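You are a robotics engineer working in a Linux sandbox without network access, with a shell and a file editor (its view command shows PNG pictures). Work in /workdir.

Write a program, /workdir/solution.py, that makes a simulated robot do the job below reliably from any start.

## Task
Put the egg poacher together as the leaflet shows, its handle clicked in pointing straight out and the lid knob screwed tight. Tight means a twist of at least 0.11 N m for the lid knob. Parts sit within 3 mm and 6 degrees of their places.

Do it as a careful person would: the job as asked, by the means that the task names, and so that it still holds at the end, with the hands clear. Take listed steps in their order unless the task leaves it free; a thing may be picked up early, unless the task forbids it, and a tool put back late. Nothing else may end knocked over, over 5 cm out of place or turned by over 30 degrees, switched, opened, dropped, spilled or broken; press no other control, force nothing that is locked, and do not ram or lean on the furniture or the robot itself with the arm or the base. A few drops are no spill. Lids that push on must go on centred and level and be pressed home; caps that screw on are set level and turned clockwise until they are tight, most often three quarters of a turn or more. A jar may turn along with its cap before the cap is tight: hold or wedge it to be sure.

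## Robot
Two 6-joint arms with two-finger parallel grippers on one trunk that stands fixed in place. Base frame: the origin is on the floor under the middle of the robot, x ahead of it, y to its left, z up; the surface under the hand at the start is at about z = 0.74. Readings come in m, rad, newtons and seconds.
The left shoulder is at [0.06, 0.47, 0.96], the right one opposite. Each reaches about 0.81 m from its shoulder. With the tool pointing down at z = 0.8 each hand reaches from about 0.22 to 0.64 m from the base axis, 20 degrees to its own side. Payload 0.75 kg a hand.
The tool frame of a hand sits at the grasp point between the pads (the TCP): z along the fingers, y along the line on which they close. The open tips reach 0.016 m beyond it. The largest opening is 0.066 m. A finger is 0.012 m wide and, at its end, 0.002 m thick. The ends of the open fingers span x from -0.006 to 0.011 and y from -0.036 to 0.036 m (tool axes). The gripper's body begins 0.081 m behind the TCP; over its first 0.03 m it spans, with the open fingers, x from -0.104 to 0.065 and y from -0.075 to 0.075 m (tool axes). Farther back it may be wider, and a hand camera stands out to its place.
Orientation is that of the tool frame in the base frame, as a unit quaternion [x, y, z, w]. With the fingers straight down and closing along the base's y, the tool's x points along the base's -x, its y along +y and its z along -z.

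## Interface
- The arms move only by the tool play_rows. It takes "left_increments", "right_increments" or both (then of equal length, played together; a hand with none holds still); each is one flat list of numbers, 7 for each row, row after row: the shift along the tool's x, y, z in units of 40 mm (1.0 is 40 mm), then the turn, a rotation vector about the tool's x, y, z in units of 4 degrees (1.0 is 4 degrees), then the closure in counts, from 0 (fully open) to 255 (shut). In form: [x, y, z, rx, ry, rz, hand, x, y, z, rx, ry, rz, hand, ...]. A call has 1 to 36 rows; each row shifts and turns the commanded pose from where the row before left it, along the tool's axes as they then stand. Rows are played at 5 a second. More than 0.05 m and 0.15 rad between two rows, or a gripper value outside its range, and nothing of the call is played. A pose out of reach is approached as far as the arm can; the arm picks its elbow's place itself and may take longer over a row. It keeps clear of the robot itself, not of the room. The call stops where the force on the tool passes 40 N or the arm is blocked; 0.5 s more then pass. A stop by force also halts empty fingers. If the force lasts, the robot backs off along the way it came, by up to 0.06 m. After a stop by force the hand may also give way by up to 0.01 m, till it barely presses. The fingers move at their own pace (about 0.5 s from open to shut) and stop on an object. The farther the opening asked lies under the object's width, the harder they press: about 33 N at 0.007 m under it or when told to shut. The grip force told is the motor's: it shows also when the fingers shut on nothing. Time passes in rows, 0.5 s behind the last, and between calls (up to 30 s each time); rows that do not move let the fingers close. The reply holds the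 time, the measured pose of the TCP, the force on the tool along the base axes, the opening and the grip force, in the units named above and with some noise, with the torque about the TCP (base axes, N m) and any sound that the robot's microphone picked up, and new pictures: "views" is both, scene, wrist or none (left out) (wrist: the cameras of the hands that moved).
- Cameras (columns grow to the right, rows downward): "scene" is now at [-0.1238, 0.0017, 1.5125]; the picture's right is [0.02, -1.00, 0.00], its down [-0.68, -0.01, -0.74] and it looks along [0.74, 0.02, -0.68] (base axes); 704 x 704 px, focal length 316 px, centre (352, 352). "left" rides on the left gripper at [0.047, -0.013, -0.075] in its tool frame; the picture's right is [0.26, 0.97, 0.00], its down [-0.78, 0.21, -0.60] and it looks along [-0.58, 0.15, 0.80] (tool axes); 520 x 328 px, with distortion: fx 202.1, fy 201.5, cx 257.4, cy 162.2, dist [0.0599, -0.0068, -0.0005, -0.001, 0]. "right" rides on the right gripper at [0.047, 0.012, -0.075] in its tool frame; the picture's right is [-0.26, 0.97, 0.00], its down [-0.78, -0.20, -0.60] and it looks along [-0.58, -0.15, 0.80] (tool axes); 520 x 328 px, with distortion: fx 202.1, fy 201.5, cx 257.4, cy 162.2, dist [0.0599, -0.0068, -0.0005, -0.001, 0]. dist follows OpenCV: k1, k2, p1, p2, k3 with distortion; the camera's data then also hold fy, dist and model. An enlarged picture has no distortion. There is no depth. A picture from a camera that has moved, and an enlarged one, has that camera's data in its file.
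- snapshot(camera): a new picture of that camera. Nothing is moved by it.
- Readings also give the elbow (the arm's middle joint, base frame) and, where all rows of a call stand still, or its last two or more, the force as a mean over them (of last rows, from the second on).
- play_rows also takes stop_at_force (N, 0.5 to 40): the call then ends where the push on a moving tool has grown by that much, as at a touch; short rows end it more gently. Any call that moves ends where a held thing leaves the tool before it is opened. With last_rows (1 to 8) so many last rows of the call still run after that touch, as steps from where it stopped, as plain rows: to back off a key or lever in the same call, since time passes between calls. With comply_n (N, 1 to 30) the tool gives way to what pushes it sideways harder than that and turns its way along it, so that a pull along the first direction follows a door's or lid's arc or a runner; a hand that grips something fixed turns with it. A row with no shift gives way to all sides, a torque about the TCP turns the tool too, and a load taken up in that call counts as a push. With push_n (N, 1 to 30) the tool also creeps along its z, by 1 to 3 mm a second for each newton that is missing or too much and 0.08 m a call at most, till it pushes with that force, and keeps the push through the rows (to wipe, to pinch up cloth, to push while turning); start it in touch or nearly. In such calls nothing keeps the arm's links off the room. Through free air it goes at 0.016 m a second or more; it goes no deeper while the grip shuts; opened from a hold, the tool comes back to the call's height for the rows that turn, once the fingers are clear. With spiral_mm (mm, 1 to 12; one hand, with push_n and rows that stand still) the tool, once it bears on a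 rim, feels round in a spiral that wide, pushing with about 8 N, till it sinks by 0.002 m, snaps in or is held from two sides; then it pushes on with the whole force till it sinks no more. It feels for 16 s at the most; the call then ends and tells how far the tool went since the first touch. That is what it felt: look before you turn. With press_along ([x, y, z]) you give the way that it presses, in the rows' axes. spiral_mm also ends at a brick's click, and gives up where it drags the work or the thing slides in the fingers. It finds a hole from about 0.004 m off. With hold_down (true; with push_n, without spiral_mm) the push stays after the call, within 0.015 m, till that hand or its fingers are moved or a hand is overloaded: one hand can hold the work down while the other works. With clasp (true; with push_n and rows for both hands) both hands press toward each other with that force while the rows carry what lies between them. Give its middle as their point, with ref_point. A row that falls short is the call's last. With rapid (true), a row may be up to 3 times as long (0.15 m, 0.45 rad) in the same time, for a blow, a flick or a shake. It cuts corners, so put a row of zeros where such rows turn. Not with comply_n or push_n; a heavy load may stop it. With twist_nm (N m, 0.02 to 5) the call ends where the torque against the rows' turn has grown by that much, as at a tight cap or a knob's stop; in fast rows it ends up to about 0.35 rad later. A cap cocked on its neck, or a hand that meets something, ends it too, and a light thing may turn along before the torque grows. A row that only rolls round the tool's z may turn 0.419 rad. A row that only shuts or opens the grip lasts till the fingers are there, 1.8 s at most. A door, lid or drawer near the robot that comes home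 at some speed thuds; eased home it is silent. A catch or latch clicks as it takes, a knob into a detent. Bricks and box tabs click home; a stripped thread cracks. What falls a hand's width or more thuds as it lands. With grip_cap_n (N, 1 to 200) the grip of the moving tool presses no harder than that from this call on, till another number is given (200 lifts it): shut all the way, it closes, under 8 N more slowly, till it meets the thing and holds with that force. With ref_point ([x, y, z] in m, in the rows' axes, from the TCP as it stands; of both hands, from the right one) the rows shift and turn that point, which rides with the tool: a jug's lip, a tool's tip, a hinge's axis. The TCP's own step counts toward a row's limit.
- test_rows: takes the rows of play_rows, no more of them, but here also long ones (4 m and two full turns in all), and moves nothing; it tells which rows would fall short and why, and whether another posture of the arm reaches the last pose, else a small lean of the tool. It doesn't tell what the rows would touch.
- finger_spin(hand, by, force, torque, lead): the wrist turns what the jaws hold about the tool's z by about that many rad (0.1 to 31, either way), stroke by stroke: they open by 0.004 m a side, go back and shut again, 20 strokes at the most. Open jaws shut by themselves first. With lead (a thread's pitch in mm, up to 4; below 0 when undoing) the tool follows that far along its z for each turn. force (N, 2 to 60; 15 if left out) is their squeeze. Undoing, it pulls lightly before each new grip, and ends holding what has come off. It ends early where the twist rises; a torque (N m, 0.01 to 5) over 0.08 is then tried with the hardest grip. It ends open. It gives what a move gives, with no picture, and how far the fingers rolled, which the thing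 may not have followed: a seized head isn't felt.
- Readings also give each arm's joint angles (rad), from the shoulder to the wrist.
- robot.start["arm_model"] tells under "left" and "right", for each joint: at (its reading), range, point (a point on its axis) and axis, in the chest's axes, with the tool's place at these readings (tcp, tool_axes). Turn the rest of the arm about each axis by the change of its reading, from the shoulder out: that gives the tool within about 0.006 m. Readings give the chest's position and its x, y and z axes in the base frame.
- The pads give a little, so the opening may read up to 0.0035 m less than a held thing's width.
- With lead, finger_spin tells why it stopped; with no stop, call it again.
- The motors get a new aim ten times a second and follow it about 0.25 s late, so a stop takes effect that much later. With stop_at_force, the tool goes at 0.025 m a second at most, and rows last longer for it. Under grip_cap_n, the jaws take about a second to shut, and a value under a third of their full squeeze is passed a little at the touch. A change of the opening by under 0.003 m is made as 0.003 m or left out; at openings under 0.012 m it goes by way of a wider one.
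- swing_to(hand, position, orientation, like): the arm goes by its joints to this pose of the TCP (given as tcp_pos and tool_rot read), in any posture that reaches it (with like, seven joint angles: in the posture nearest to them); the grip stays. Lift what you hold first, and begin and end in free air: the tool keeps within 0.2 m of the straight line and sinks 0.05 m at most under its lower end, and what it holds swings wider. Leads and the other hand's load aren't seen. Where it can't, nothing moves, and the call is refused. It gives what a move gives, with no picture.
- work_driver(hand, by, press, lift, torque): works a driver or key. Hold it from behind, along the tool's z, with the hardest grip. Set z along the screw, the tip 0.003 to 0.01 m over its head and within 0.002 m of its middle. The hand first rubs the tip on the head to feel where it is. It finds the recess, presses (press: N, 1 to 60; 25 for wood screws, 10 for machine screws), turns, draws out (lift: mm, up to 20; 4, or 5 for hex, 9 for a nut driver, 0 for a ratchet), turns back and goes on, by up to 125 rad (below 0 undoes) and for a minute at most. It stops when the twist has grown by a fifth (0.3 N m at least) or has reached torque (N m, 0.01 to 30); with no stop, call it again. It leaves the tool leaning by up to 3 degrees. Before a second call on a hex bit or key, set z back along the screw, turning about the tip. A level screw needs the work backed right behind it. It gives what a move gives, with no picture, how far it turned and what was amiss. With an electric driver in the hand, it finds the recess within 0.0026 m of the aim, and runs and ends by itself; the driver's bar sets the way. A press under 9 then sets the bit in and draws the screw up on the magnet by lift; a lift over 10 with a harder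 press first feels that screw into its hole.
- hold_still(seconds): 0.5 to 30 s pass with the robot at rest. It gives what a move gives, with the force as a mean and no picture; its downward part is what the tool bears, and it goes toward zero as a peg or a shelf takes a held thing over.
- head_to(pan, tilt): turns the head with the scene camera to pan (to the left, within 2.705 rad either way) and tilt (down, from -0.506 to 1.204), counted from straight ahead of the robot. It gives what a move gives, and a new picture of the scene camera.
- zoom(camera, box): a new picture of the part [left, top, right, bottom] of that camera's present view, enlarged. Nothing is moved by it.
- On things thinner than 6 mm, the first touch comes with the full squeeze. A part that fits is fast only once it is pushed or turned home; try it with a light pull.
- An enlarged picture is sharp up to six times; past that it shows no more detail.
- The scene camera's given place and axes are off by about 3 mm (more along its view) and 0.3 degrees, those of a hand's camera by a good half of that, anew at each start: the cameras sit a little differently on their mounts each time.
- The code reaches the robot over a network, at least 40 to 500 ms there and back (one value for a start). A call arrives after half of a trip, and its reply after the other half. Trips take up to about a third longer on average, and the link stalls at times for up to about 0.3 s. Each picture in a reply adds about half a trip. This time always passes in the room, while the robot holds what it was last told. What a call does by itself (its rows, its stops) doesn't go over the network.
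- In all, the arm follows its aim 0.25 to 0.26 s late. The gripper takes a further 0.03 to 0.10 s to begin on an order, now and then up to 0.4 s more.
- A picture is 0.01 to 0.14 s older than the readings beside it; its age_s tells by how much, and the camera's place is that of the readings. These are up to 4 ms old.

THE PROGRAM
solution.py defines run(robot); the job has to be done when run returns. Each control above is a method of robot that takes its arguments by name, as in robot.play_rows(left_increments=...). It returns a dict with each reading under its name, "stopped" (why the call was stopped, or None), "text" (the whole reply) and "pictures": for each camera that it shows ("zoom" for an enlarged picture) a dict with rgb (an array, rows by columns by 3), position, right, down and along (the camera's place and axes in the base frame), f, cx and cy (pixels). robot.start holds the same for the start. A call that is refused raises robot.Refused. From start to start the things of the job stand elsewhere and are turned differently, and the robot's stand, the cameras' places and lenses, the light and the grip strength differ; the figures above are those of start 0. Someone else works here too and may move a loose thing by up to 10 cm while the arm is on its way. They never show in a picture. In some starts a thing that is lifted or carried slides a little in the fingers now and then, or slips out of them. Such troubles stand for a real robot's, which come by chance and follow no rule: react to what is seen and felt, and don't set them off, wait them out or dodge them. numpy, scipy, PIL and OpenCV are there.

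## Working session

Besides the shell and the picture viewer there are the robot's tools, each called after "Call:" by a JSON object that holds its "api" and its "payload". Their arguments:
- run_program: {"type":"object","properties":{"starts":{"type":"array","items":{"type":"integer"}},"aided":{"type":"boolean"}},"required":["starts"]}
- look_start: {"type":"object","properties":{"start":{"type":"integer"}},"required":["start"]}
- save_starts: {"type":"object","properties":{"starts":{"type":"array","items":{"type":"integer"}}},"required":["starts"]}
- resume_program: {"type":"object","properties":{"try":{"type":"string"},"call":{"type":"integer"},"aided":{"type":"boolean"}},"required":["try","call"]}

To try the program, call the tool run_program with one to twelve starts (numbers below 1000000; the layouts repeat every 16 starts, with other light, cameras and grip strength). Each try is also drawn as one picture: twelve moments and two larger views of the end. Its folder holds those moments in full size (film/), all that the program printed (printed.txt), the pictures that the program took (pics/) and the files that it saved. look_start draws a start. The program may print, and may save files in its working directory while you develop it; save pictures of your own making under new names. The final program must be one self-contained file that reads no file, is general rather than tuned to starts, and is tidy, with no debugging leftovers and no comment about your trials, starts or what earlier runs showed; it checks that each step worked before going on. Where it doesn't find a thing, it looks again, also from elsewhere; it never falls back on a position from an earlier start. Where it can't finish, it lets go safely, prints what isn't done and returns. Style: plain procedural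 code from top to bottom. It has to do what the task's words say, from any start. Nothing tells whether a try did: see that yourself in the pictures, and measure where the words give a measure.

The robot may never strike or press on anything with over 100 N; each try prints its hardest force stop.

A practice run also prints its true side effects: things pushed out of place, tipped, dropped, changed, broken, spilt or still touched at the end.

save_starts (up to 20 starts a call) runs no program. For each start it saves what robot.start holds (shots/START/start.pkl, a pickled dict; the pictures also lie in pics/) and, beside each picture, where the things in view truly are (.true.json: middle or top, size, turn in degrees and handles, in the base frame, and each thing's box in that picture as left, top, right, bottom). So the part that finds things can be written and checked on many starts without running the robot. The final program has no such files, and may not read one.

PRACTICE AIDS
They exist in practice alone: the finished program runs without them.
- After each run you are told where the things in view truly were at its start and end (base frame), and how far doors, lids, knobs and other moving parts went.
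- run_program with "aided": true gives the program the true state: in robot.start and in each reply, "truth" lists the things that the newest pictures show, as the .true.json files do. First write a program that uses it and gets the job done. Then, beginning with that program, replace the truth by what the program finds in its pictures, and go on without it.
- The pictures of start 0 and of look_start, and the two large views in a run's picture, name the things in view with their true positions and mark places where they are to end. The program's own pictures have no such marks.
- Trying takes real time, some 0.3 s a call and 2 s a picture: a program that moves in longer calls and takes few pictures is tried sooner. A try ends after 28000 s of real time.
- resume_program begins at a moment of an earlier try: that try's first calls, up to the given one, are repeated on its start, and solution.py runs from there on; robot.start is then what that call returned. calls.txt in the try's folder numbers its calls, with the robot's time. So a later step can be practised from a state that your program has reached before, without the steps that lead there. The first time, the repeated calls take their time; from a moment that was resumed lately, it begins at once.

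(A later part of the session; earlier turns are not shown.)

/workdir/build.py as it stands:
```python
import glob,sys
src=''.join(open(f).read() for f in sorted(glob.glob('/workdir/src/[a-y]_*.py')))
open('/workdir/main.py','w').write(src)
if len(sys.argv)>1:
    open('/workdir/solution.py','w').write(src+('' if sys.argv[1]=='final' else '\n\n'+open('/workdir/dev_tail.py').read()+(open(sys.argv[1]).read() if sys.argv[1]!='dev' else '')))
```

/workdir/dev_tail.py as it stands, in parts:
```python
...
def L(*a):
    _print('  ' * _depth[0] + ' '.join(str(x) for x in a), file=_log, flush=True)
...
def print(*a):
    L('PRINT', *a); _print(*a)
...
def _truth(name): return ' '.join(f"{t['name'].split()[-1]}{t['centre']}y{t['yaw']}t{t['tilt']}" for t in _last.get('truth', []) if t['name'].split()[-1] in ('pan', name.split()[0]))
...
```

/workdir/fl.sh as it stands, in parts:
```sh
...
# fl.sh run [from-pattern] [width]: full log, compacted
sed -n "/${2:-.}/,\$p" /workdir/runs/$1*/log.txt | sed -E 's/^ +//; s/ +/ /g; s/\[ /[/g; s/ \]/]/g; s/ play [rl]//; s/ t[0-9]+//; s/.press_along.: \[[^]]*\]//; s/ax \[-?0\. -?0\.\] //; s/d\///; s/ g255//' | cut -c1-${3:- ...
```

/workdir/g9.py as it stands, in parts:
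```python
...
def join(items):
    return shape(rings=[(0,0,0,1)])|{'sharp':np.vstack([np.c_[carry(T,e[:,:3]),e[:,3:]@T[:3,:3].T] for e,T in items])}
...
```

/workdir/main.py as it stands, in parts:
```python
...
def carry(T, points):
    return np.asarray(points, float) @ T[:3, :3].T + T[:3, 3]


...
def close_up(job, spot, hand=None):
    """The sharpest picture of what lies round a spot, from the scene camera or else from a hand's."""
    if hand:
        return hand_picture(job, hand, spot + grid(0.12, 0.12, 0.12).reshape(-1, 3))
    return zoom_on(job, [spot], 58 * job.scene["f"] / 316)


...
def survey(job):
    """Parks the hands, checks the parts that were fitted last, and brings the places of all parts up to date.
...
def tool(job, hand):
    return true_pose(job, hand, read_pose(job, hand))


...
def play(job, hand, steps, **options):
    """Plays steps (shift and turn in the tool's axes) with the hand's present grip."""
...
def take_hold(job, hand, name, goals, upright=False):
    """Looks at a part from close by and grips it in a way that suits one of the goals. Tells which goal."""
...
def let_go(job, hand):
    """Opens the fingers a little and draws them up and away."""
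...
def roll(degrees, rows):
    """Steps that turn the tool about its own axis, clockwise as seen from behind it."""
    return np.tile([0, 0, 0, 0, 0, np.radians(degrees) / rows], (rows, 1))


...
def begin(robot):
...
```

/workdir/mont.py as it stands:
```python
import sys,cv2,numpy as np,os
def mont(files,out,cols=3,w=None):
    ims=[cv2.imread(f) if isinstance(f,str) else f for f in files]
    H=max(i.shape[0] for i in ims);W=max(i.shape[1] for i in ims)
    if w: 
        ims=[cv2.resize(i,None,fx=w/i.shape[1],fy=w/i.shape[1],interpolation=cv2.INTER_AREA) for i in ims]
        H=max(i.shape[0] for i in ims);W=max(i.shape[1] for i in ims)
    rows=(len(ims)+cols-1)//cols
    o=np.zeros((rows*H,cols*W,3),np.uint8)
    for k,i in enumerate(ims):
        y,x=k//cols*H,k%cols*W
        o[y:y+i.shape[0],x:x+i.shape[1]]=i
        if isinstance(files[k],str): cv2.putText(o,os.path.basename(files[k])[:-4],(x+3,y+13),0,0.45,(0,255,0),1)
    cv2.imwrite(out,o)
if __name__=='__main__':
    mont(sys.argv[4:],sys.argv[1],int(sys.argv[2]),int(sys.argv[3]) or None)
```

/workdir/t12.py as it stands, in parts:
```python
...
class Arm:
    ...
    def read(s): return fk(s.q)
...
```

View /tmp/m.png

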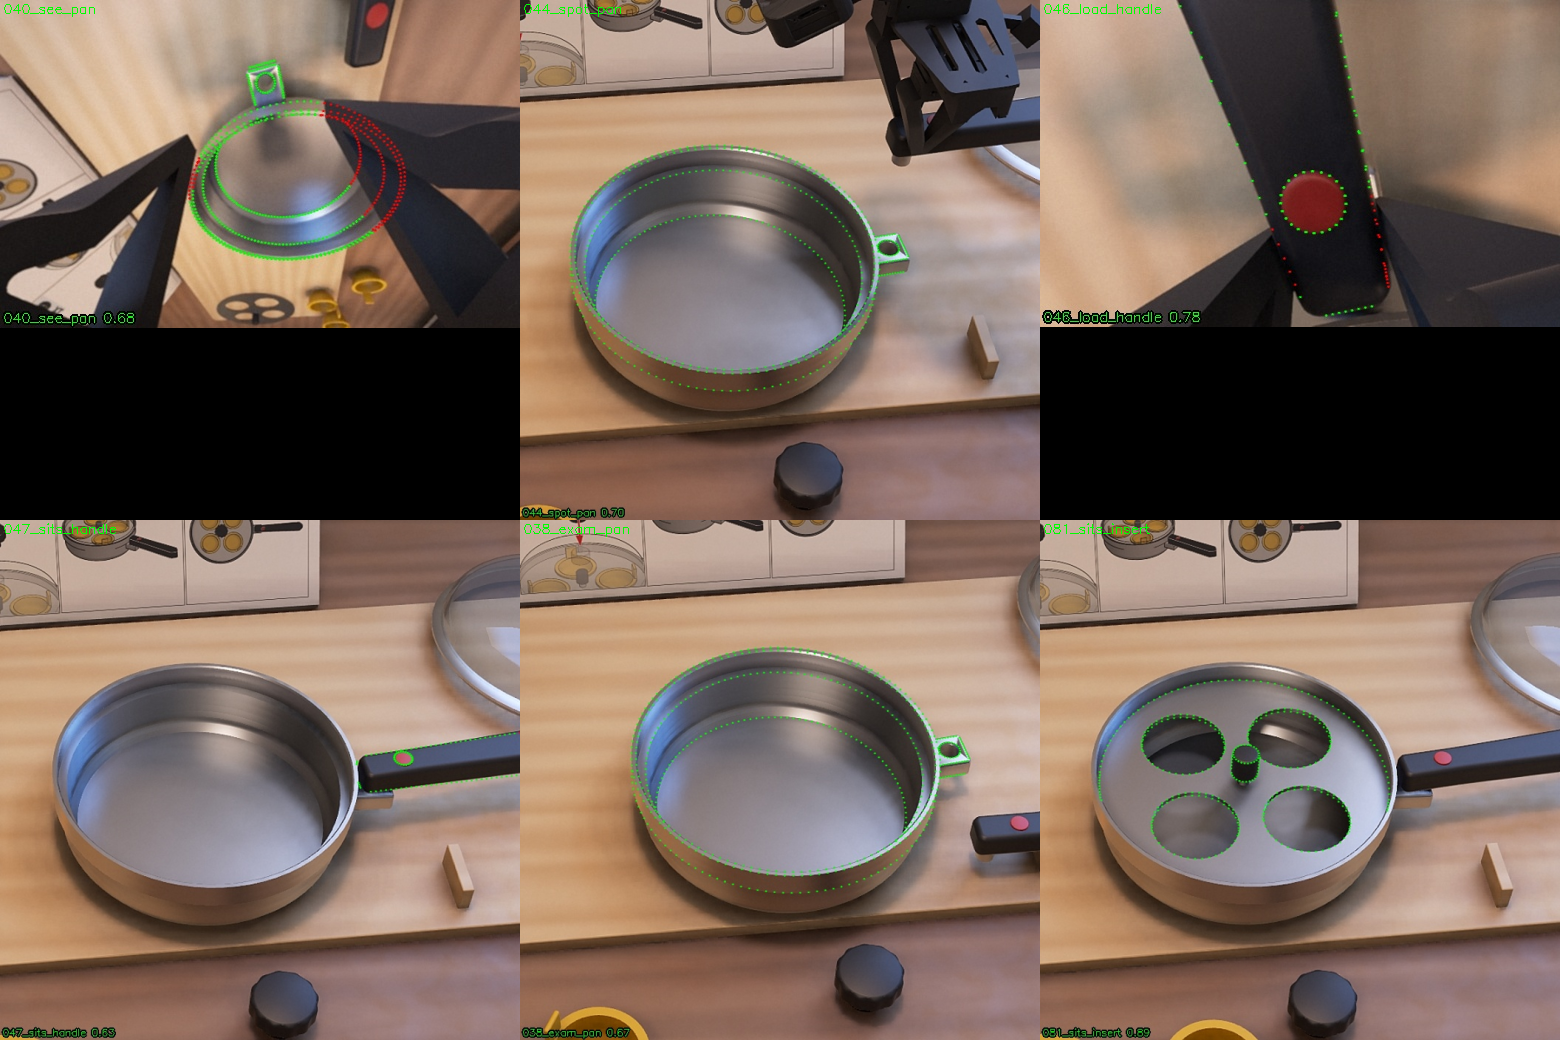

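```bash
cd /workdir && for s in 28 38; do echo "== $s"; grep -E "sits_(cup|ins|lid)|^> put_on|PRINT|off seat" runs/027_start$s/log.txt | sed -E 's/ +/ /g; s/d\///' | cut -c1-110; done
```

```text
== 28
 off seat False [-1.4 -0. 13.7 1.2 0.5 0.4]
 off seat True [-0.8 2.5 2.3 1.2 0.3 0.6]
> put_on insert
 off seat False [-0.2 3.2 6.8 4.1 -4.2 2.1]
 off seat True [-3.4 -1.6 -0.1 0.6 0.1 2. ]
 059_sits_insert score 0.88 True [-1.7 -0. 0. 0.1 0.1 1.7]
> put_on cup 3
 off seat False [-2.1 0.9 13.7 0.6 0.7 0.8]
 off seat True [-1.4 -1.6 1.3 0.7 1.5 1.4]
 071_sits_cup3 score 0.93 True [ 0.5 -0.7 0. 0.2 0. 2.3]
> put_on cup 4
 off seat True [ 0.1 -0.9 1.2 0.9 0.2 0.8]
 079_sits_cup3 score 0.91 True [ 0.5 -0.7 0. 0.2 0.1 2.4]
 080_sits_cup4 score 0.90 True [-0.1 0.1 -0. 0.1 0.2 -0.4]
> put_on cup 1
 off seat True [-0.6 0.7 -1.7 1.8 0.4 1.7]
 088_sits_cup3 score 0.93 True [ 0.5 -0.6 0. 0.2 0.1 2.4]
 089_sits_cup4 score 0.89 True [-0.2 0.1 -0. 0.1 0.1 -0.5]
 090_sits_cup1 score 0.82 True [-0.3 -0.5 -0. 0.1 0. 1.4]
 095_sits_cup3 score 0.92 True [ 0.5 -0.6 0. 0.2 0.1 2.4]
 096_sits_cup4 score 0.90 True [-0.2 0.2 -0. 0.1 0.2 -0.6]
 097_sits_cup1 score 0.83 True [-0.4 -0.5 -0. 0. 0. 3. ]
> put_on cup 2
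 off seat True [-0.1 0.7 1.4 1.2 0.5 0.7]
 106_sits_cup3 score 0.90 True [ 0.5 -0.6 0. 0.2 0. 2.4]
 107_sits_cup4 score 0.90 True [-0.2 0.1 -0. 0.1 0.2 -0.6]
 108_sits_cup1 score 0.83 True [-0.3 -0.5 -0. 0.1 0. 4.2]
 109_sits_cup2 score 0.92 True [-0.3 0.1 -0. 0.1 0.2 2.4]
> put_on lid
 off seat True [-3.1 3.4 -0.2 1. 0.3 1.4]
 118_sits_lid score 0.76 True [ 0.2 -1.3 0. 0.1 -0. -0.4]
> put_on knob
PRINT Mishap: the right hand does not get down to the knob
 125_sits_lid score 0.75 True [ 1.4 -0.6 0. 0. -0. -0.7]
> put_on knob
 off seat False [-1. 0.6 10.5 0.2 0.5 0.6]
 off seat True [-3.5 -2.9 3.4 1. 0.1 1. ]
PRINT The egg poacher is put together.
== 38
 off seat True [-0.3 0.3 2.5 0.5 -0.2 0.1]
 off seat True [-0.3 0.3 2.5 0.5 -0.2 0.1]
> put_on insert
 off seat False [ 1.1 0.2 16.6 -1. -1. -0.3]
 off seat False [-3.2 2.9 9.9 4.1 -0.3 0.3]
 off seat True [-4.9 -0.2 1.6 -0.5 -0.1 -1. ]
 055_sits_insert score 0.88 True [-0.6 -1.4 -0.1 -0.1 -0.1 -1.4]
> put_on cup 4
 off seat True [-2.5 1.5 2.3 0.9 0.6 0.8]
 063_sits_cup4 score 0.90 True [ 0.2 -0.5 -0. -0.2 0. 0.3]
> put_on cup 2
PRINT Mishap: the cup 2 is not where it was
 067_sits_cup4 score 0.90 True [ 0.3 -0.6 -0. -0.2 -0.1 0.3]
> put_on cup 2
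 off seat False [-0.2 0.2 13.4 0.1 0.1 0.9]
 off seat True [-4.5 1.9 1.8 0.6 0.6 1.1]
 080_sits_cup4 score 0.90 True [ 0.3 -0.7 -0. -0.2 -0.1 0.2]
 081_sits_cup2 score 0.84 True [-0.2 -0.8 -0. -0.2 -0.1 1.4]
> put_on cup 3
 off seat True [-0.5 -1.3 -0.6 0.5 -0. 0.3]
 089_sits_cup4 score 0.90 True [ 0.4 -0.8 -0. -0.2 -0.1 0.2]
 090_sits_cup2 score 0.82 True [-0. -0.8 -0. -0.2 -0.2 1.5]
 091_sits_cup3 score 0.91 True [-0.1 -0.1 -0. -0.2 -0. 4.2]
 096_sits_cup4 score 0.91 True [ 0.5 -0.8 -0. -0.2 -0.1 0.2]
 097_sits_cup2 score 0.81 True [-0. -0.9 -0. -0.2 -0.1 2.6]
 098_sits_cup3 score 0.92 False [-0.1 -0.2 -0. -0.2 0. 4.7]
> put_on cup 3
 off seat True [ 0.1 -0.3 1. 0.5 -0.1 -0.2]
 107_sits_cup4 score 0.91 True [ 0.4 -0.8 -0. -0.1 -0.1 -0.1]
 108_sits_cup2 score 0.82 True [ 0.2 -0.9 -0. -0.2 -0.1 3. ]
 109_sits_cup3 score 0.91 True [-0.2 -0.3 -0. -0.2 -0. 1.8]
> put_on cup 1
 off seat True [-2.1 0.8 0.5 0.6 0.4 0.8]
 117_sits_cup4 score 0.90 True [ 0.4 -0.9 -0.1 -0.2 -0.1 -0.2]
 118_sits_cup2 score 0.81 True [ 0.3 -1. -0. -0.2 -0.1 2.8]
 119_sits_cup3 score 0.92 True [-0.2 -0.3 -0. -0.2 -0. 1.9]
 120_sits_cup1 score 0.89 True [ 0.1 -0.7 -0. -0.2 -0.1 2.6]
> put_on lid
 off seat True [-0.7 0.1 1.5 0.3 0.1 0.2]
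 129_sits_lid score 0.74 True [ 0.2 -1. -0.1 -0.1 -0.3 -0. ]
> put_on knob
 off seat False [ 0.3 -0.9 11.4 -0.2 0.9 0.1]
 off seat True [-2.2 3.8 4.5 0. 0.3 -0.6]
PRINT The egg poacher is put together.
```

```bash
cd /workdir && cat > hs.py <<'E'
import re,glob,sys
import numpy as np
for run in sys.argv[1:]:
  for d in sorted(glob.glob(f'runs/{run}_start*')):
    t=open(d+'/log.txt').read().split('\n')
    i=max(k for k,l in enumerate(t) if '> click_in_handle' in l)
    j=next(k for k in range(i,len(t)) if 'sits_handle' in t[k])
    pre=[l for l in t[:i] if 'exam_pan' in l][-1]; post=[l for l in t[i:j] if l.strip().startswith('pan [')][-1]
    f=lambda l:(np.array([float(x) for x in re.search(r'\[([^\]]*)\] yaw',l)[1].split()]),float(re.search(r'yaw (\S+)',l)[1]))
    (a,ya),(b,yb)=f(pre),f(post)
    seg='\n'.join(t[i:j])
    print(d[5:],np.round(b-a,1)[:2],round(yb-ya,1),'spirals',seg.count('spiral_mm'),'presses',re.findall(r"push_n': (\d\d)",seg),'| off',[re.sub(' +',' ',x) for x in re.findall(r'off seat (.*)',seg)][-2:],'| sits',t[j].split()[-1])
E
python3 hs.py 026 027
```

```text
026_start16 [-1.2  0.1] 1.6 spirals 0 presses ['14', '20'] | off ['True [-0.5 0.4 3.5 0.4 -0.1 -0.1]', 'True [-0.5 0.4 3.5 0.4 -0.1 -0.1]'] | sits 0.4]
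026_start17 [0.6 3.7] 3.4 spirals 1 presses ['14', '20'] | off ['False [-0.2 0.2 13.6 -0.4 -0.1 -0.1]', 'True [ 4.2 2.1 3.5 -0.4 0. -0.8]'] | sits -1.3]
026_start18 [-1.7  0.4] 1.6 spirals 0 presses ['14', '20', '25'] | off ['True [1.1 0.6 2.1 0.2 0. 0.1]', 'True [1.1 0.6 2.1 0.2 0. 0.1]'] | sits 0.7]
026_start19 [ 9.6 -6. ] -6.8 spirals 1 presses ['14'] | off ['False [ 0.7 -1.9 14.2 0.2 -0.1 -0. ]', 'True [-2.4 -7.8 4.4 0.7 -0.7 -0.9]'] | sits 2.6]
026_start20 [-3.1  0.3] 4.7 spirals 1 presses ['14', '20', '25'] | off ['False [-0.5 1.3 12.6 -0.1 0. 0.5]', 'True [-0.4 1.3 3. -0.4 -0.2 0.4]'] | sits 0.3]
026_start21 [-0.4  0. ] -0.1 spirals 0 presses ['14', '20'] | off ['True [-0.3 -1.2 3.1 -0.2 -0.1 -0.4]', 'True [-0.3 -1.2 3.1 -0.2 -0.1 -0.4]'] | sits 0.3]
026_start22 [-1.7  0.2] 1.5 spirals 0 presses ['14', '20', '25'] | off ['True [-1.7 0.3 1.5 0.5 0.1 0.4]', 'True [-1.7 0.3 1.5 0.5 0.1 0.4]'] | sits 0.2]
026_start23 [-1.9  2.2] 3.7 spirals 1 presses ['14', '20', '25'] | off ['False [-0.8 -1.1 14.2 0. 0.3 0.3]', 'True [ 1.4 2. 2.4 -0.1 0.3 0.2]'] | sits 0.5]
026_start24 [-0.9  1.8] 2.5 spirals 1 presses ['14', '20'] | off ['False [-0.1 0.8 14.2 -0.2 0. 0.1]', 'True [ 0.4 1. 4.6 -0.4 0. -0. ]'] | sits -0.4]
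026_start25 [-0.4  0. ] 0.5 spirals 0 presses ['14', '20'] | off ['True [ 0.8 0.8 2.8 0.4 -0.7 -0.1]', 'True [ 0.8 0.8 2.8 0.4 -0.7 -0.1]'] | sits 0.7]
026_start26 [-2.3 -0.4] 2.1 spirals 1 presses ['14', '20', '25'] | off ['False [-0.5 -0. 12.7 0.1 0.2 0.1]', 'True [-5.9 1. 1. 0.6 0.4 0.4]'] | sits 0.6]
026_start27 [-4.2 -0.8] 3.2 spirals 0 presses ['14', '20', '25', '30'] | off ['True [-1.1 0.6 3.5 0.2 1.1 0.8]', 'True [-1.1 0.6 3.5 0.2 1.1 0.8]'] | sits 0.7]
027_start28 [0.1 0.7] 2.3 spirals 1 presses ['14', '20'] | off ['False [-1.4 -0. 13.7 1.2 0.5 0.4]', 'True [-0.8 2.5 2.3 1.2 0.3 0.6]'] | sits 0.4]
027_start29 [-1.1 -0.1] 0.7 spirals 0 presses ['14', '20'] | off ['True [ 0.1 0.4 4.3 -0.1 0.4 -0.1]', 'True [ 0.1 0.4 4.3 -0.1 0.4 -0.1]'] | sits 0.4]
027_start30 [0.2 0.8] 1.5 spirals 1 presses ['14'] | off ['False [ 2.6 1. 13.1 0.6 -0.2 0. ]', 'True [ 2.1 0.6 3.3 0.7 -0.2 0.2]'] | sits 0.5]
027_start31 [-2.6 -0.5] 1.2 spirals 0 presses ['14', '20', '25'] | off ['True [ 0.1 0. 3.5 -0.1 -0.7 -0.4]', 'True [ 0.1 0. 3.5 -0.1 -0.7 -0.4]'] | sits 0.7]
027_start36 [-4.1  1. ] 5.0 spirals 1 presses ['14', '20', '25', '30'] | off ['False [ 0.5 -0.1 13.7 -0. -0.1 -0.1]', 'True [ 0.9 -0.5 4. 0. -0.2 -0.3]'] | sits -0.6]
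027_start37 [-1.2  0.2] 2.0 spirals 0 presses ['14', '20'] | off ['True [-1.1 0.8 3. 0.1 0. -0.1]', 'True [-1.1 0.8 3. 0.1 0. -0.1]'] | sits 0.7]
027_start38 [-4.1 -0.6] 1.9 spirals 0 presses ['14', '20', '25'] | off ['True [-0.3 0.3 2.5 0.5 -0.2 0.1]', 'True [-0.3 0.3 2.5 0.5 -0.2 0.1]'] | sits 0.8]
027_start39 [11.2 -5.2] -6.4 spirals 1 presses ['14', '20'] | off ['False [ 0.5 2.5 11.4 0.6 -0.5 0.1]', 'True [-4. -3.1 0.9 0.7 -1. -0.6]'] | sits 3.5]
027_start40 [-0.6 -0.3] 0.5 spirals 0 presses ['14', '20'] | off ['True [-0.5 0.6 2.9 0.2 -0.1 0. ]', 'True [-0.5 0.6 2.9 0.2 -0.1 0. ]'] | sits 0.1]
027_start41 [-0.1  2.1] 2.5 spirals 1 presses ['14', '20'] | off ['False [ 0.3 0.2 14.8 -0. -0.2 0. ]', 'True [ 0.4 -0.6 3.8 -0.1 -0.5 -0.1]'] | sits ]
027_start42 [-1.9  1.1] 2.6 spirals 1 presses ['14', '20', '25'] | off ['False [ 0.4 0.3 12.6 0.7 -0. 0.4]', 'True [-2.1 4. 0.6 0.4 -0.1 -0.5]'] | sits -0.1]
027_start43 [-1.8 -1.4] 0.9 spirals 1 presses ['14', '20', '25'] | off ['False [-0.4 1.3 14.4 3.5 0.4 -0. ]', 'True [-4.1 -2.4 3. 3.5 0.7 0.1]'] | sits ]
```

```bash
cd /workdir && c() { sed -E 's/^ +//; s/ +/ /g; s/\[ /[/g; s/ \]/]/g; s/ play [rl]//; s/ t[0-9]+//; s/.press_along.: \[[^]]*\]//; s/d\///; s/ g255//' | cut -c1-150; }; awk '/> put_on cup 1/{p=1} p{print} /088_sits/{exit}' runs/027_start28/log.txt | c | grep -v "^> \(sight\|single\)" | awk 'NR>8' | grep -v "n[23] d.*g1[0-9][0-9] "; python3 mont.py /tmp/m.png 3 520 runs/027_start28/d/{083,084,085,086,087,090}_*.jpg
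```

```text
> take_hold right cup 1 
#450 n23 d[-144.1 325.5 -43.4] g0 -> [304. 116.8 843.1] yaw 34.9 ax [-21.9 -9.3] F[-1.9 -4.4 1.1] M[-0.11 0.07 -0.07] op 65.9 
083_see_cup1 score 0.81 [311.4 110.1 739.3] yaw 32.5 ax [0. 0.] moved [11.2 -8.8 -0.4] [0. 0. -0.7] lean [-3.5 2.7]
#452 n5 d[24.7 5.8 -17.1] g0 -> [325.5 120.7 822.] yaw 33.8 ax [-22.3 -9.7] F[-3.9 -11.5 1.7] M[-0.11 -0.02 0.] op 65.9 
084_see_cup1 score 0.79 [310.8 110.4 739.] yaw 33.4 ax [0. 0.] moved [-0.5 0.3 -0.3] [0. 0. 0.9] lean [-3.5 2.8]
#454 n4 d[0. 0. 0.] g131 -> [325.6 121. 822.] yaw 33.8 ax [-22.4 -9.7] F[-2.3 -6. 1.8] M[-0.15 0.13 -0.03] op 32.0 
> lower right [334.4 125.9 786.3] yaw 33.4 ax [20.7 13.5] 
short [-0.6 -1.6 -2.6]
#464 n4 d[0. 0. 0.] -> [334.1 124.3 783.3] yaw 36.0 ax [-21.7 -11.7] F[-3.6 -10.2 2.9] M[-0.02 0.06 0.01] op 14.8 
#465 n5 d[1.6 4.6 34.9] -> [334.3 124.2 794.5] yaw 36.4 ax [-21.4 -10.8] F[2.7 10. -4.7] M[0.13 -0.08 0.03] op 14.8 
#466 n6 d[-2.1 -5.1 48.6] -> [333.6 122.4 846.3] yaw 36.1 ax [-22.2 -13.5] F[4.2 14.1 -2.2] M[0.11 -0.09 0.02] op 14.8 
085_load_cup1 score 0.79 grasp changed [6. 4.6 -3.7] [-0. 5.7 0.4]
#468 n23 d[250.3 -209.6 40.7] -> [546. -126.3 903.] yaw 52.9 ax [-16.2 -21.6] F[-4.5 -2.6 -2.3] M[0. -0.2 0.] op 14.8 
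> spot_pan 0.0060
086_spot_pan score 0.60 0.78 [0. -0. 0.]
087_load_cup1 score 0.74 grasp changed [-0. 0.2 0.1] [0.2 -0.1 0.2]
> lower right [541.7 -127.5 836.7] yaw 51.9 ax [18.2 23.7] 
#471 n3 d[1. 1.8 -12.] -> [547.9 -124.2 896.7] yaw 53.8 ax [-16.2 -20.9] F[-6.4 -3.5 1.] M[-0.08 0.19 -0.02] op 14.8 
#472 n3 d[-1.2 -0.2 -12.] -> [550.2 -122.4 890.6] yaw 53.9 ax [-16.9 -21.] F[0.5 -0.9 2.4] M[-0.05 0.19 0.04] op 14.8 
#473 n3 d[-4. -2.4 -12.] -> [545.6 -124.8 878.3] yaw 53.9 ax [-16.7 -20.4] F[0.7 0.5 2.7] M[-0.06 0.16 -0.01] op 14.8 
#474 n3 d[-1. -0.8 -12.] -> [543.3 -124.4 866.] yaw 54.3 ax [-16. -20.6] F[0.6 0. 2.9] M[-0.13 0.14 0.09] op 14.8 
#475 n3 d[0.3 -1.7 -8.8] -> [543.3 -124.4 857.3] yaw 54.4 ax [-15.8 -20.6] F[1.1 1.7 1.9] M[-0.11 0.12 0.06] op 14.8 
#476 n2 d[-0.2 -2. -6.2] -> [543.4 -126.8 851.5] yaw 54.1 ax [-16. -20.4] F[0.8 0. 2.] M[-0.14 0.16 0.05] op 14.8 
#477 n2 d[-0.6 -0.1 -4.4] -> [543.3 -127.1 846.3] yaw 54.0 ax [-16.1 -20.4] F[2.1 0.4 2.1] M[-0.15 0.14 0.06] op 14.8 
#478 n2 d[-0.8 -0. -2.9] -> [542.2 -126.6 843.3] yaw 54.2 ax [-15.9 -20.9] F[-0.2 0.6 2.] M[-0.14 0.13 0.06] op 14.8 
#479 n2 d[-0.2 -0.5 -2.5] -> [541.8 -126.7 841.2] yaw 54.2 ax [-15.9 -20.9] F[0.7 0.5 2.6] M[-0.11 0.14 0.05] op 14.8 
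#480 n2 d[-0. -0.5 -2.5] -> [541.5 -126.9 838.8] yaw 54.2 ax [-15.9 -20.9] F[0.1 0.1 2.] M[-0.12 0.14 0.01] op 14.8 
#481 n2 d[0. -0.5 -2.5] -> [541.4 -127.1 836.9] yaw 54.2 ax [-15.9 -20.9] F[0.2 0.7 2.5] M[-0.15 0.11 0.07] op 14.8 
short [-0.3 0.4 0.2]
> sink right 0.0320
#482 n2 d[-0.3 -0.2 -2.5] -> [541.2 -128.6 833.6] yaw 54.4 ax [-15.7 -21.] F[0.5 1.3 2.8] M[-0.11 0.14 0.06] op 14.8 
#483 n2 d[-0.3 -0.2 -2.5] -> [541.4 -128.5 831.1] yaw 54.3 ax [-15.8 -20.9] F[-0.3 0.3 3.1] M[-0.14 0.12 0.04] op 14.8 
#484 n2 d[-0.3 -0.1 -2.5] -> [541.4 -129.3 828.4] yaw 54.3 ax [-15.4 -21.4] F[-0.2 -0.7 1.5] M[-0.08 -0.06 0.] op 14.8 
#485 n2 d[-0.3 -0.2 -2.5] -> [541.1 -129.2 826.5] yaw 54.4 ax [-15.2 -21.4] F[1.4 0.2 2.6] M[-0.16 0.11 0.09] op 14.8 
#486 n2 d[-0.3 -0.2 -2.5] -> [540.8 -129.3 822.7] yaw 54.6 ax [-15.1 -21.4] F[-1.7 -0.8 1.5] M[-0.03 -0.05 0.03] op 14.8 
#487 n2 d[-0.3 -0.2 -2.5] -> [540.3 -129.5 821.4] yaw 54.6 ax [-15.1 -21.4] F[0.7 0.4 2.6] M[-0.14 0.13 0.08] op 14.8 
#488 n2 d[-0.2 -0.2 -2.5] -> [539.9 -128.8 819.6] yaw 55.1 ax [-15.1 -21.6] F[0.5 -0.2 3.] M[-0.09 0.07 0.06] op 14.8 
#489 n2 d[-0.3 -0.2 -2.5] -> [540.2 -128.6 817.8] yaw 55.2 ax [-15. -21.7] F[0.3 -0.2 3.5] M[-0.12 0.13 0.08] op 14.8 
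#490 n2 d[-0.3 -0.1 -2.5] -> [540.3 -128.3 816.6] yaw 55.0 ax [-14.9 -22.] F[-0.5 0.2 3.9] M[-0.11 0.14 0.04] op 14.8 
#491 n2 d[-0.3 -0.2 -2.5] -> [540.7 -128.1 813.9] yaw 55.1 ax [-14.8 -22.1] F[1.6 2.2 4.] M[-0.13 0.17 0.03] op 14.8 
#492 n2 d[-0.3 -0.2 -2.5] -> [540.9 -128. 812.4] yaw 55.0 ax [-14.9 -22.2] F[0.8 2.3 4.8] M[-0.26 0.11 0.02] op 14.8 
#493 n2 d[-0.2 -0.1 -2.5] -> [540.8 -127.6 811.5] yaw 55.3 ax [-14.9 -22.8] F[0.8 1.1 8.7] M[-0.29 0.07 0.03] op 14.8 
> is_in [520. -148. 766.] yaw 51.8 ax [0. 0.]
off seat True [-0.6 0.7 -1.7 1.8 0.4 1.7]
> let_go right
#494 n2 d[0. 0. 5.] -> [540.4 -127.7 811.6] yaw 55.6 ax [-14.7 -22.7] F[-0.7 0. 2.1] M[0.05 -0.27 0.02] op 14.8 
#495 n4 d[0. 0. 0.] g136 -> [539.5 -128.6 810.4] yaw 54.9 ax [-14.5 -22.5] F[3.4 2.2 3.4] M[0.04 0.18 0.02] op 31.0 
#496 n10 d[8.3 4.8 70.5] g136 -> [540.7 -129.4 858.9] yaw 55.6 ax [-12.9 -21.4] F[1.3 1.1 -4.4] M[0.17 -0.12 -0.04] op 31.0 
> survey
STATE 496 real 780s
#497 n22 d[-395.3 -218.4 306.2] g0 -> [215.1 -577.6 1044.2] yaw -0.6 ax [2.9 -1.8] F[2.1 -0.1 -3.4] M[-0.09 -0.19 0.01] op 65.9 
> track_pan 
single pan 0.78 [-1. -0.3 0.1 0.]
pan [488.7 -185.8 749.7] yaw -88.2 ax [0. 0.] 0.68 
single insert 0.81 [0.2 -0.1 -0.1 -0.1]
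> check_seat cup 3
088_sits_cup3 score 0.93 True [0.5 -0.6 0. 0.2 0.1 2.4]
```

View /tmp/m.png

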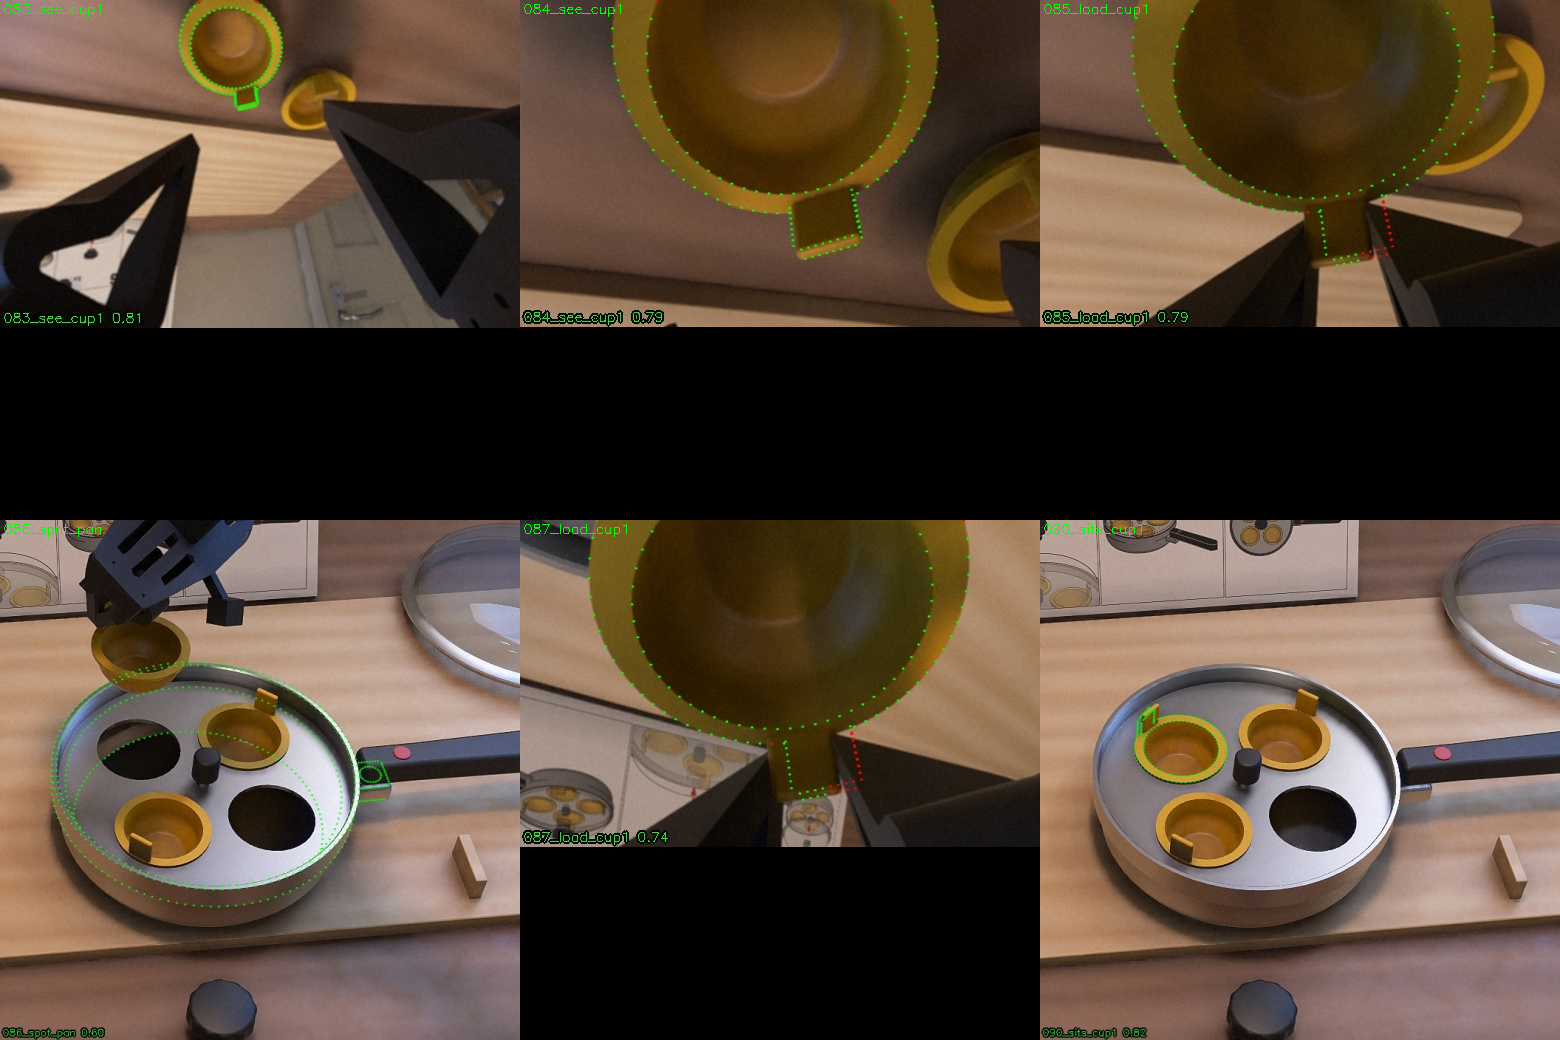

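```bash
cd /workdir && cat > x6.py <<'E'

def _run(robot):
    job = begin(robot); survey(job)
    L('TRUTH0', _truth('handle'))
    take_hold(job, 'right', 'handle', job.places['handle'][None])
    job.held['right'] = None
    T = tool(job, 'right'); peg = (T @ job.grasp['right'])[:3, 3]
    for k in range(5):
        play(job, 'right', roll(2, 4))
        close_up(job, carry(job.places['pan'], [0.04, 0, 0.04])); L('TRUTH', k, _truth('handle'))
    let_go(job, 'right'); survey(job)
    L('TRUTH1', _truth('handle'))
E
python3 build.py x6.py
```

```text
(no output)
```

Call:
{"api": "resume_program", "payload": {"try": "027_start39", "call": 252, "aided": true}}

```text
start 39: the program ran to its end; ended at 440 s after 5 calls; force stops 0; side effects: none; picture: runs/028_start39/film.png
truly, at the start (base frame, m): poacher insert middle [0.586, 0.298, 0.766], turned 97.0 degrees; poaching cup middle [0.396, 0.339, 0.774], turned -175.0 degrees; poaching cup middle [0.432, 0.217, 0.774], turned -180.0 degrees; poaching cup middle [0.343, 0.161, 0.762], turned 88.0 degrees; poaching cup middle [0.418, -0.003, 0.774], turned 94.0 degrees; glass poacher lid middle [0.591, -0.427, 0.785], turned -107.0 degrees; lid knob middle [0.362, -0.153, 0.754], turned 22.0 degrees; pan handle middle [0.425, -0.338, 0.775], turned -90.0 degrees; beech pastry board middle [0.55, -0.07, 0.756], turned -90.0 degrees; poacher pan middle [0.59, -0.038, 0.781], turned -90.0 degrees
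truly, at the end (base frame, m): poacher insert middle [0.586, 0.298, 0.766], turned 97.0 degrees; poaching cup middle [0.396, 0.339, 0.774], turned -175.0 degrees; poaching cup middle [0.432, 0.217, 0.774], turned -180.0 degrees; poaching cup middle [0.343, 0.161, 0.762], turned 88.0 degrees; poaching cup middle [0.297, -0.004, 0.762], turned 62.0 degrees; glass poacher lid middle [0.646, -0.457, 0.783], turned -107.0 degrees; lid knob middle [0.338, -0.176, 0.754], turned 30.0 degrees; pan handle middle [0.497, -0.331, 0.791], turned -85.0 degrees; poacher pan middle [0.495, -0.16, 0.781], turned -93.0 degrees; beech pastry board middle [0.55, -0.07, 0.756], turned -90.0 degrees; leaflet middle [0.82, -0.07, 0.873], turned -90.0 degrees
 2, 5]]), lambda job, pic, name: job.places[name])
                                                                          ^^^^^^^
TypeError: unsupported format string passed to NoneType.__format__
```

```bash
cd /workdir && tail -32 runs/028_start39/log.txt | cut -c1-220
```

```text
During handling of the above exception, another exception occurred:

Traceback (most recent call last):
  File "solution.py", line 1614, in run
    try: _run(_Robot(robot))
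         ~~~~^^^^^^^^^^^^^^^
  File "solution.py", line 1621, in _run
    take_hold(job, 'right', 'handle', job.places['handle'][None])
    ~~~~~~~~~^^^^^^^^^^^^^^^^^^^^^^^^^^^^^^^^^^^^^^^^^^^^^^^^^^^^
  File "solution.py", line 1555, in g
    r = f(job, *a, **k); return r
  File "solution.py", line 1154, in take_hold
    sight(job, hand, name)
    ~~~~~^^^^^^^^^^^^^^^^^
  File "solution.py", line 1555, in g
    r = f(job, *a, **k); return r
  File "solution.py", line 943, in sight
    single_out(job, pic, name)
    ~~~~~~~~~~^^^^^^^^^^^^^^^^
  File "solution.py", line 1557, in g
    if after: after(job, st, r, *a)
              ~~~~~^^^^^^^^^^^^^^^^
  File "solution.py", line 1590, in <lambda>
    _wrap('single_out', lambda job, st, r, pic, name: L('single', name, f'{r:.2f}', np.round(gap(st, job.places[name]) * [1000, 1000, 1000, 57, 57, 57], 1)[[0, 1, 2, 5]]), lambda job, pic, name: job.places[name])
                                                                          ^^^^^^^
TypeError: unsupported format string passed to NoneType.__format__

  PRINT  2, 5]]), lambda job, pic, name: job.places[name])
                                                                          ^^^^^^^
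TypeError: unsupported format string passed to NoneType.__format__

  END real 332s
```

```bash
cd /workdir && sed -i "s/    job = begin(robot); survey(job)/    GROUPS['handle'] = ('handle',); job = begin(robot); survey(job)/" x6.py && python3 build.py x6.py
```

```text
(no output)
```

Call:
{"api": "resume_program", "payload": {"try": "027_start39", "call": 252, "aided": true}}

```text
start 39: the program ran to its end; ended at 478 s after 34 calls; force stops 0; side effects: none; picture: runs/029_start39/film.png
truly, at the start (base frame, m): poacher insert middle [0.586, 0.298, 0.766], turned 97.0 degrees; poaching cup middle [0.396, 0.339, 0.774], turned -175.0 degrees; poaching cup middle [0.432, 0.217, 0.774], turned -180.0 degrees; poaching cup middle [0.343, 0.161, 0.762], turned 88.0 degrees; poaching cup middle [0.418, -0.003, 0.774], turned 94.0 degrees; glass poacher lid middle [0.591, -0.427, 0.785], turned -107.0 degrees; lid knob middle [0.362, -0.153, 0.754], turned 22.0 degrees; pan handle middle [0.425, -0.338, 0.775], turned -90.0 degrees; beech pastry board middle [0.55, -0.07, 0.756], turned -90.0 degrees; poacher pan middle [0.59, -0.038, 0.781], turned -90.0 degrees
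truly, at the end (base frame, m): poacher insert middle [0.586, 0.298, 0.766], turned 97.0 degrees; poaching cup middle [0.396, 0.339, 0.774], turned -175.0 degrees; poaching cup middle [0.432, 0.217, 0.774], turned -180.0 degrees; poaching cup middle [0.343, 0.161, 0.762], turned 88.0 degrees; poaching cup middle [0.297, -0.004, 0.762], turned 62.0 degrees; glass poacher lid middle [0.646, -0.457, 0.783], turned -107.0 degrees; lid knob middle [0.338, -0.176, 0.754], turned 30.0 degrees; pan handle middle [0.487, -0.329, 0.791], turned -92.0 degrees; pepper pot middle [0.305, -0.755, 0.773], turned -90.0 degrees; salt pot middle [0.305, -0.835, 0.773], turned -90.0 degrees
```

```bash
cd /workdir && grep -E "TRUTH|sits|pan \[|n4 d" runs/029_start39/log.txt | sed -E 's/ +/ /g' | cut -c1-200; python3 mont.py /tmp/m.png 2 600 runs/029_start39/d/*sits*.jpg
```

```text
 pan [ 501.3 -150. 755.8] yaw -90.3 ax [0. 0.] 0.59 
 d/001_sits_handle score 0.63 True [-2.5 0.2 -0. -0.9 -0.8 3.6]
TRUTH0 handle[0.497, -0.331, 0.791]y-85.0t0
 #258 t442 play r n4 d[ -5.9 4.6 -27.6] g0 -> [ 497.2 -263.8 856.4] yaw 89.4 ax [-0.5 1.9] F[0.8 0.9 3. ] M[-0.05 0.18 0. ] op 65.7 
 #260 t445 play r n4 d[0. 0. 0.] g106 -> [ 496.6 -263.8 854.8] yaw 89.4 ax [-0.4 1.9] F[1.9 1.5 2.4] M[-0.14 0.16 -0.02] op 38.8 
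 #270 t458 play r n4 d[0. 0. 0.] g255 -> [ 493.1 -264. 807.7] yaw 90.3 ax [1.4 2.7] F[-3. -1.4 5.1] M[-0.09 -0.21 0.14] op 22.4 
#271 t459 play r n4 d[0. 0. 0.] g255 -> [ 493.1 -264. 807.7] yaw 90.3 ax [1.4 2.7] F[-1.4 -1. 5.8] M[-0.04 0.15 0.38] op 22.4 
TRUTH 0 handle[0.498, -0.331, 0.791]y-84.0t0 pan[0.496, -0.16, 0.781]y-92.0t0
#273 t461 play r n4 d[0. 0. 0.] g255 -> [ 491.8 -263.7 808. ] yaw 87.6 ax [1.6 2.8] F[-8.7 -4.5 5.6] M[ 0.07 -0.35 0.27] op 22.4 
TRUTH 1 handle[0.494, -0.331, 0.791]y-87.0t0 pan[0.499, -0.16, 0.781]y-95.0t0
#275 t463 play r n4 d[0. 0. 0.] g255 -> [ 491.9 -263.6 807.9] yaw 87.3 ax [1.6 3. ] F[-0.4 0.3 8.6] M[-0.02 0.27 0.52] op 22.4 
TRUTH 2 handle[0.493, -0.331, 0.791]y-87.0t0 pan[0.5, -0.16, 0.781]y-95.0t0
#277 t465 play r n4 d[0. 0. 0.] g255 -> [ 491.3 -262.5 807.6] yaw 85.5 ax [1.7 2.9] F[-1. -0.1 8.8] M[0.02 0.28 0.54] op 22.4 
TRUTH 3 handle[0.491, -0.33, 0.791]y-89.0t0 pan[0.503, -0.159, 0.781]y-97.0t0
#279 t467 play r n4 d[0. 0. 0.] g255 -> [ 490.6 -261.4 807.7] yaw 82.8 ax [1.6 2.8] F[0.7 1.4 7.2] M[0. 0.25 0.41] op 22.4 
TRUTH 4 handle[0.487, -0.329, 0.791]y-92.0t0 pan[0.507, -0.159, 0.781]y-100.0t0
 #282 t470 play r n4 d[0. 0. 0.] g107 -> [ 490.9 -266.1 807.9] yaw 80.1 ax [2.2 2.9] F[-3.6 -1.8 -0.6] M[ 0.05 -0.18 0.06] op 38.4 
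 pan [ 515.1 -148.8 755.7] yaw -97.6 ax [0. 0.] 0.59 
 d/004_sits_handle score 0.76 False [-2.5 -0.2 0. -1.1 -0.9 4.6]
TRUTH1 handle[0.487, -0.329, 0.791]y-92.0t0
```

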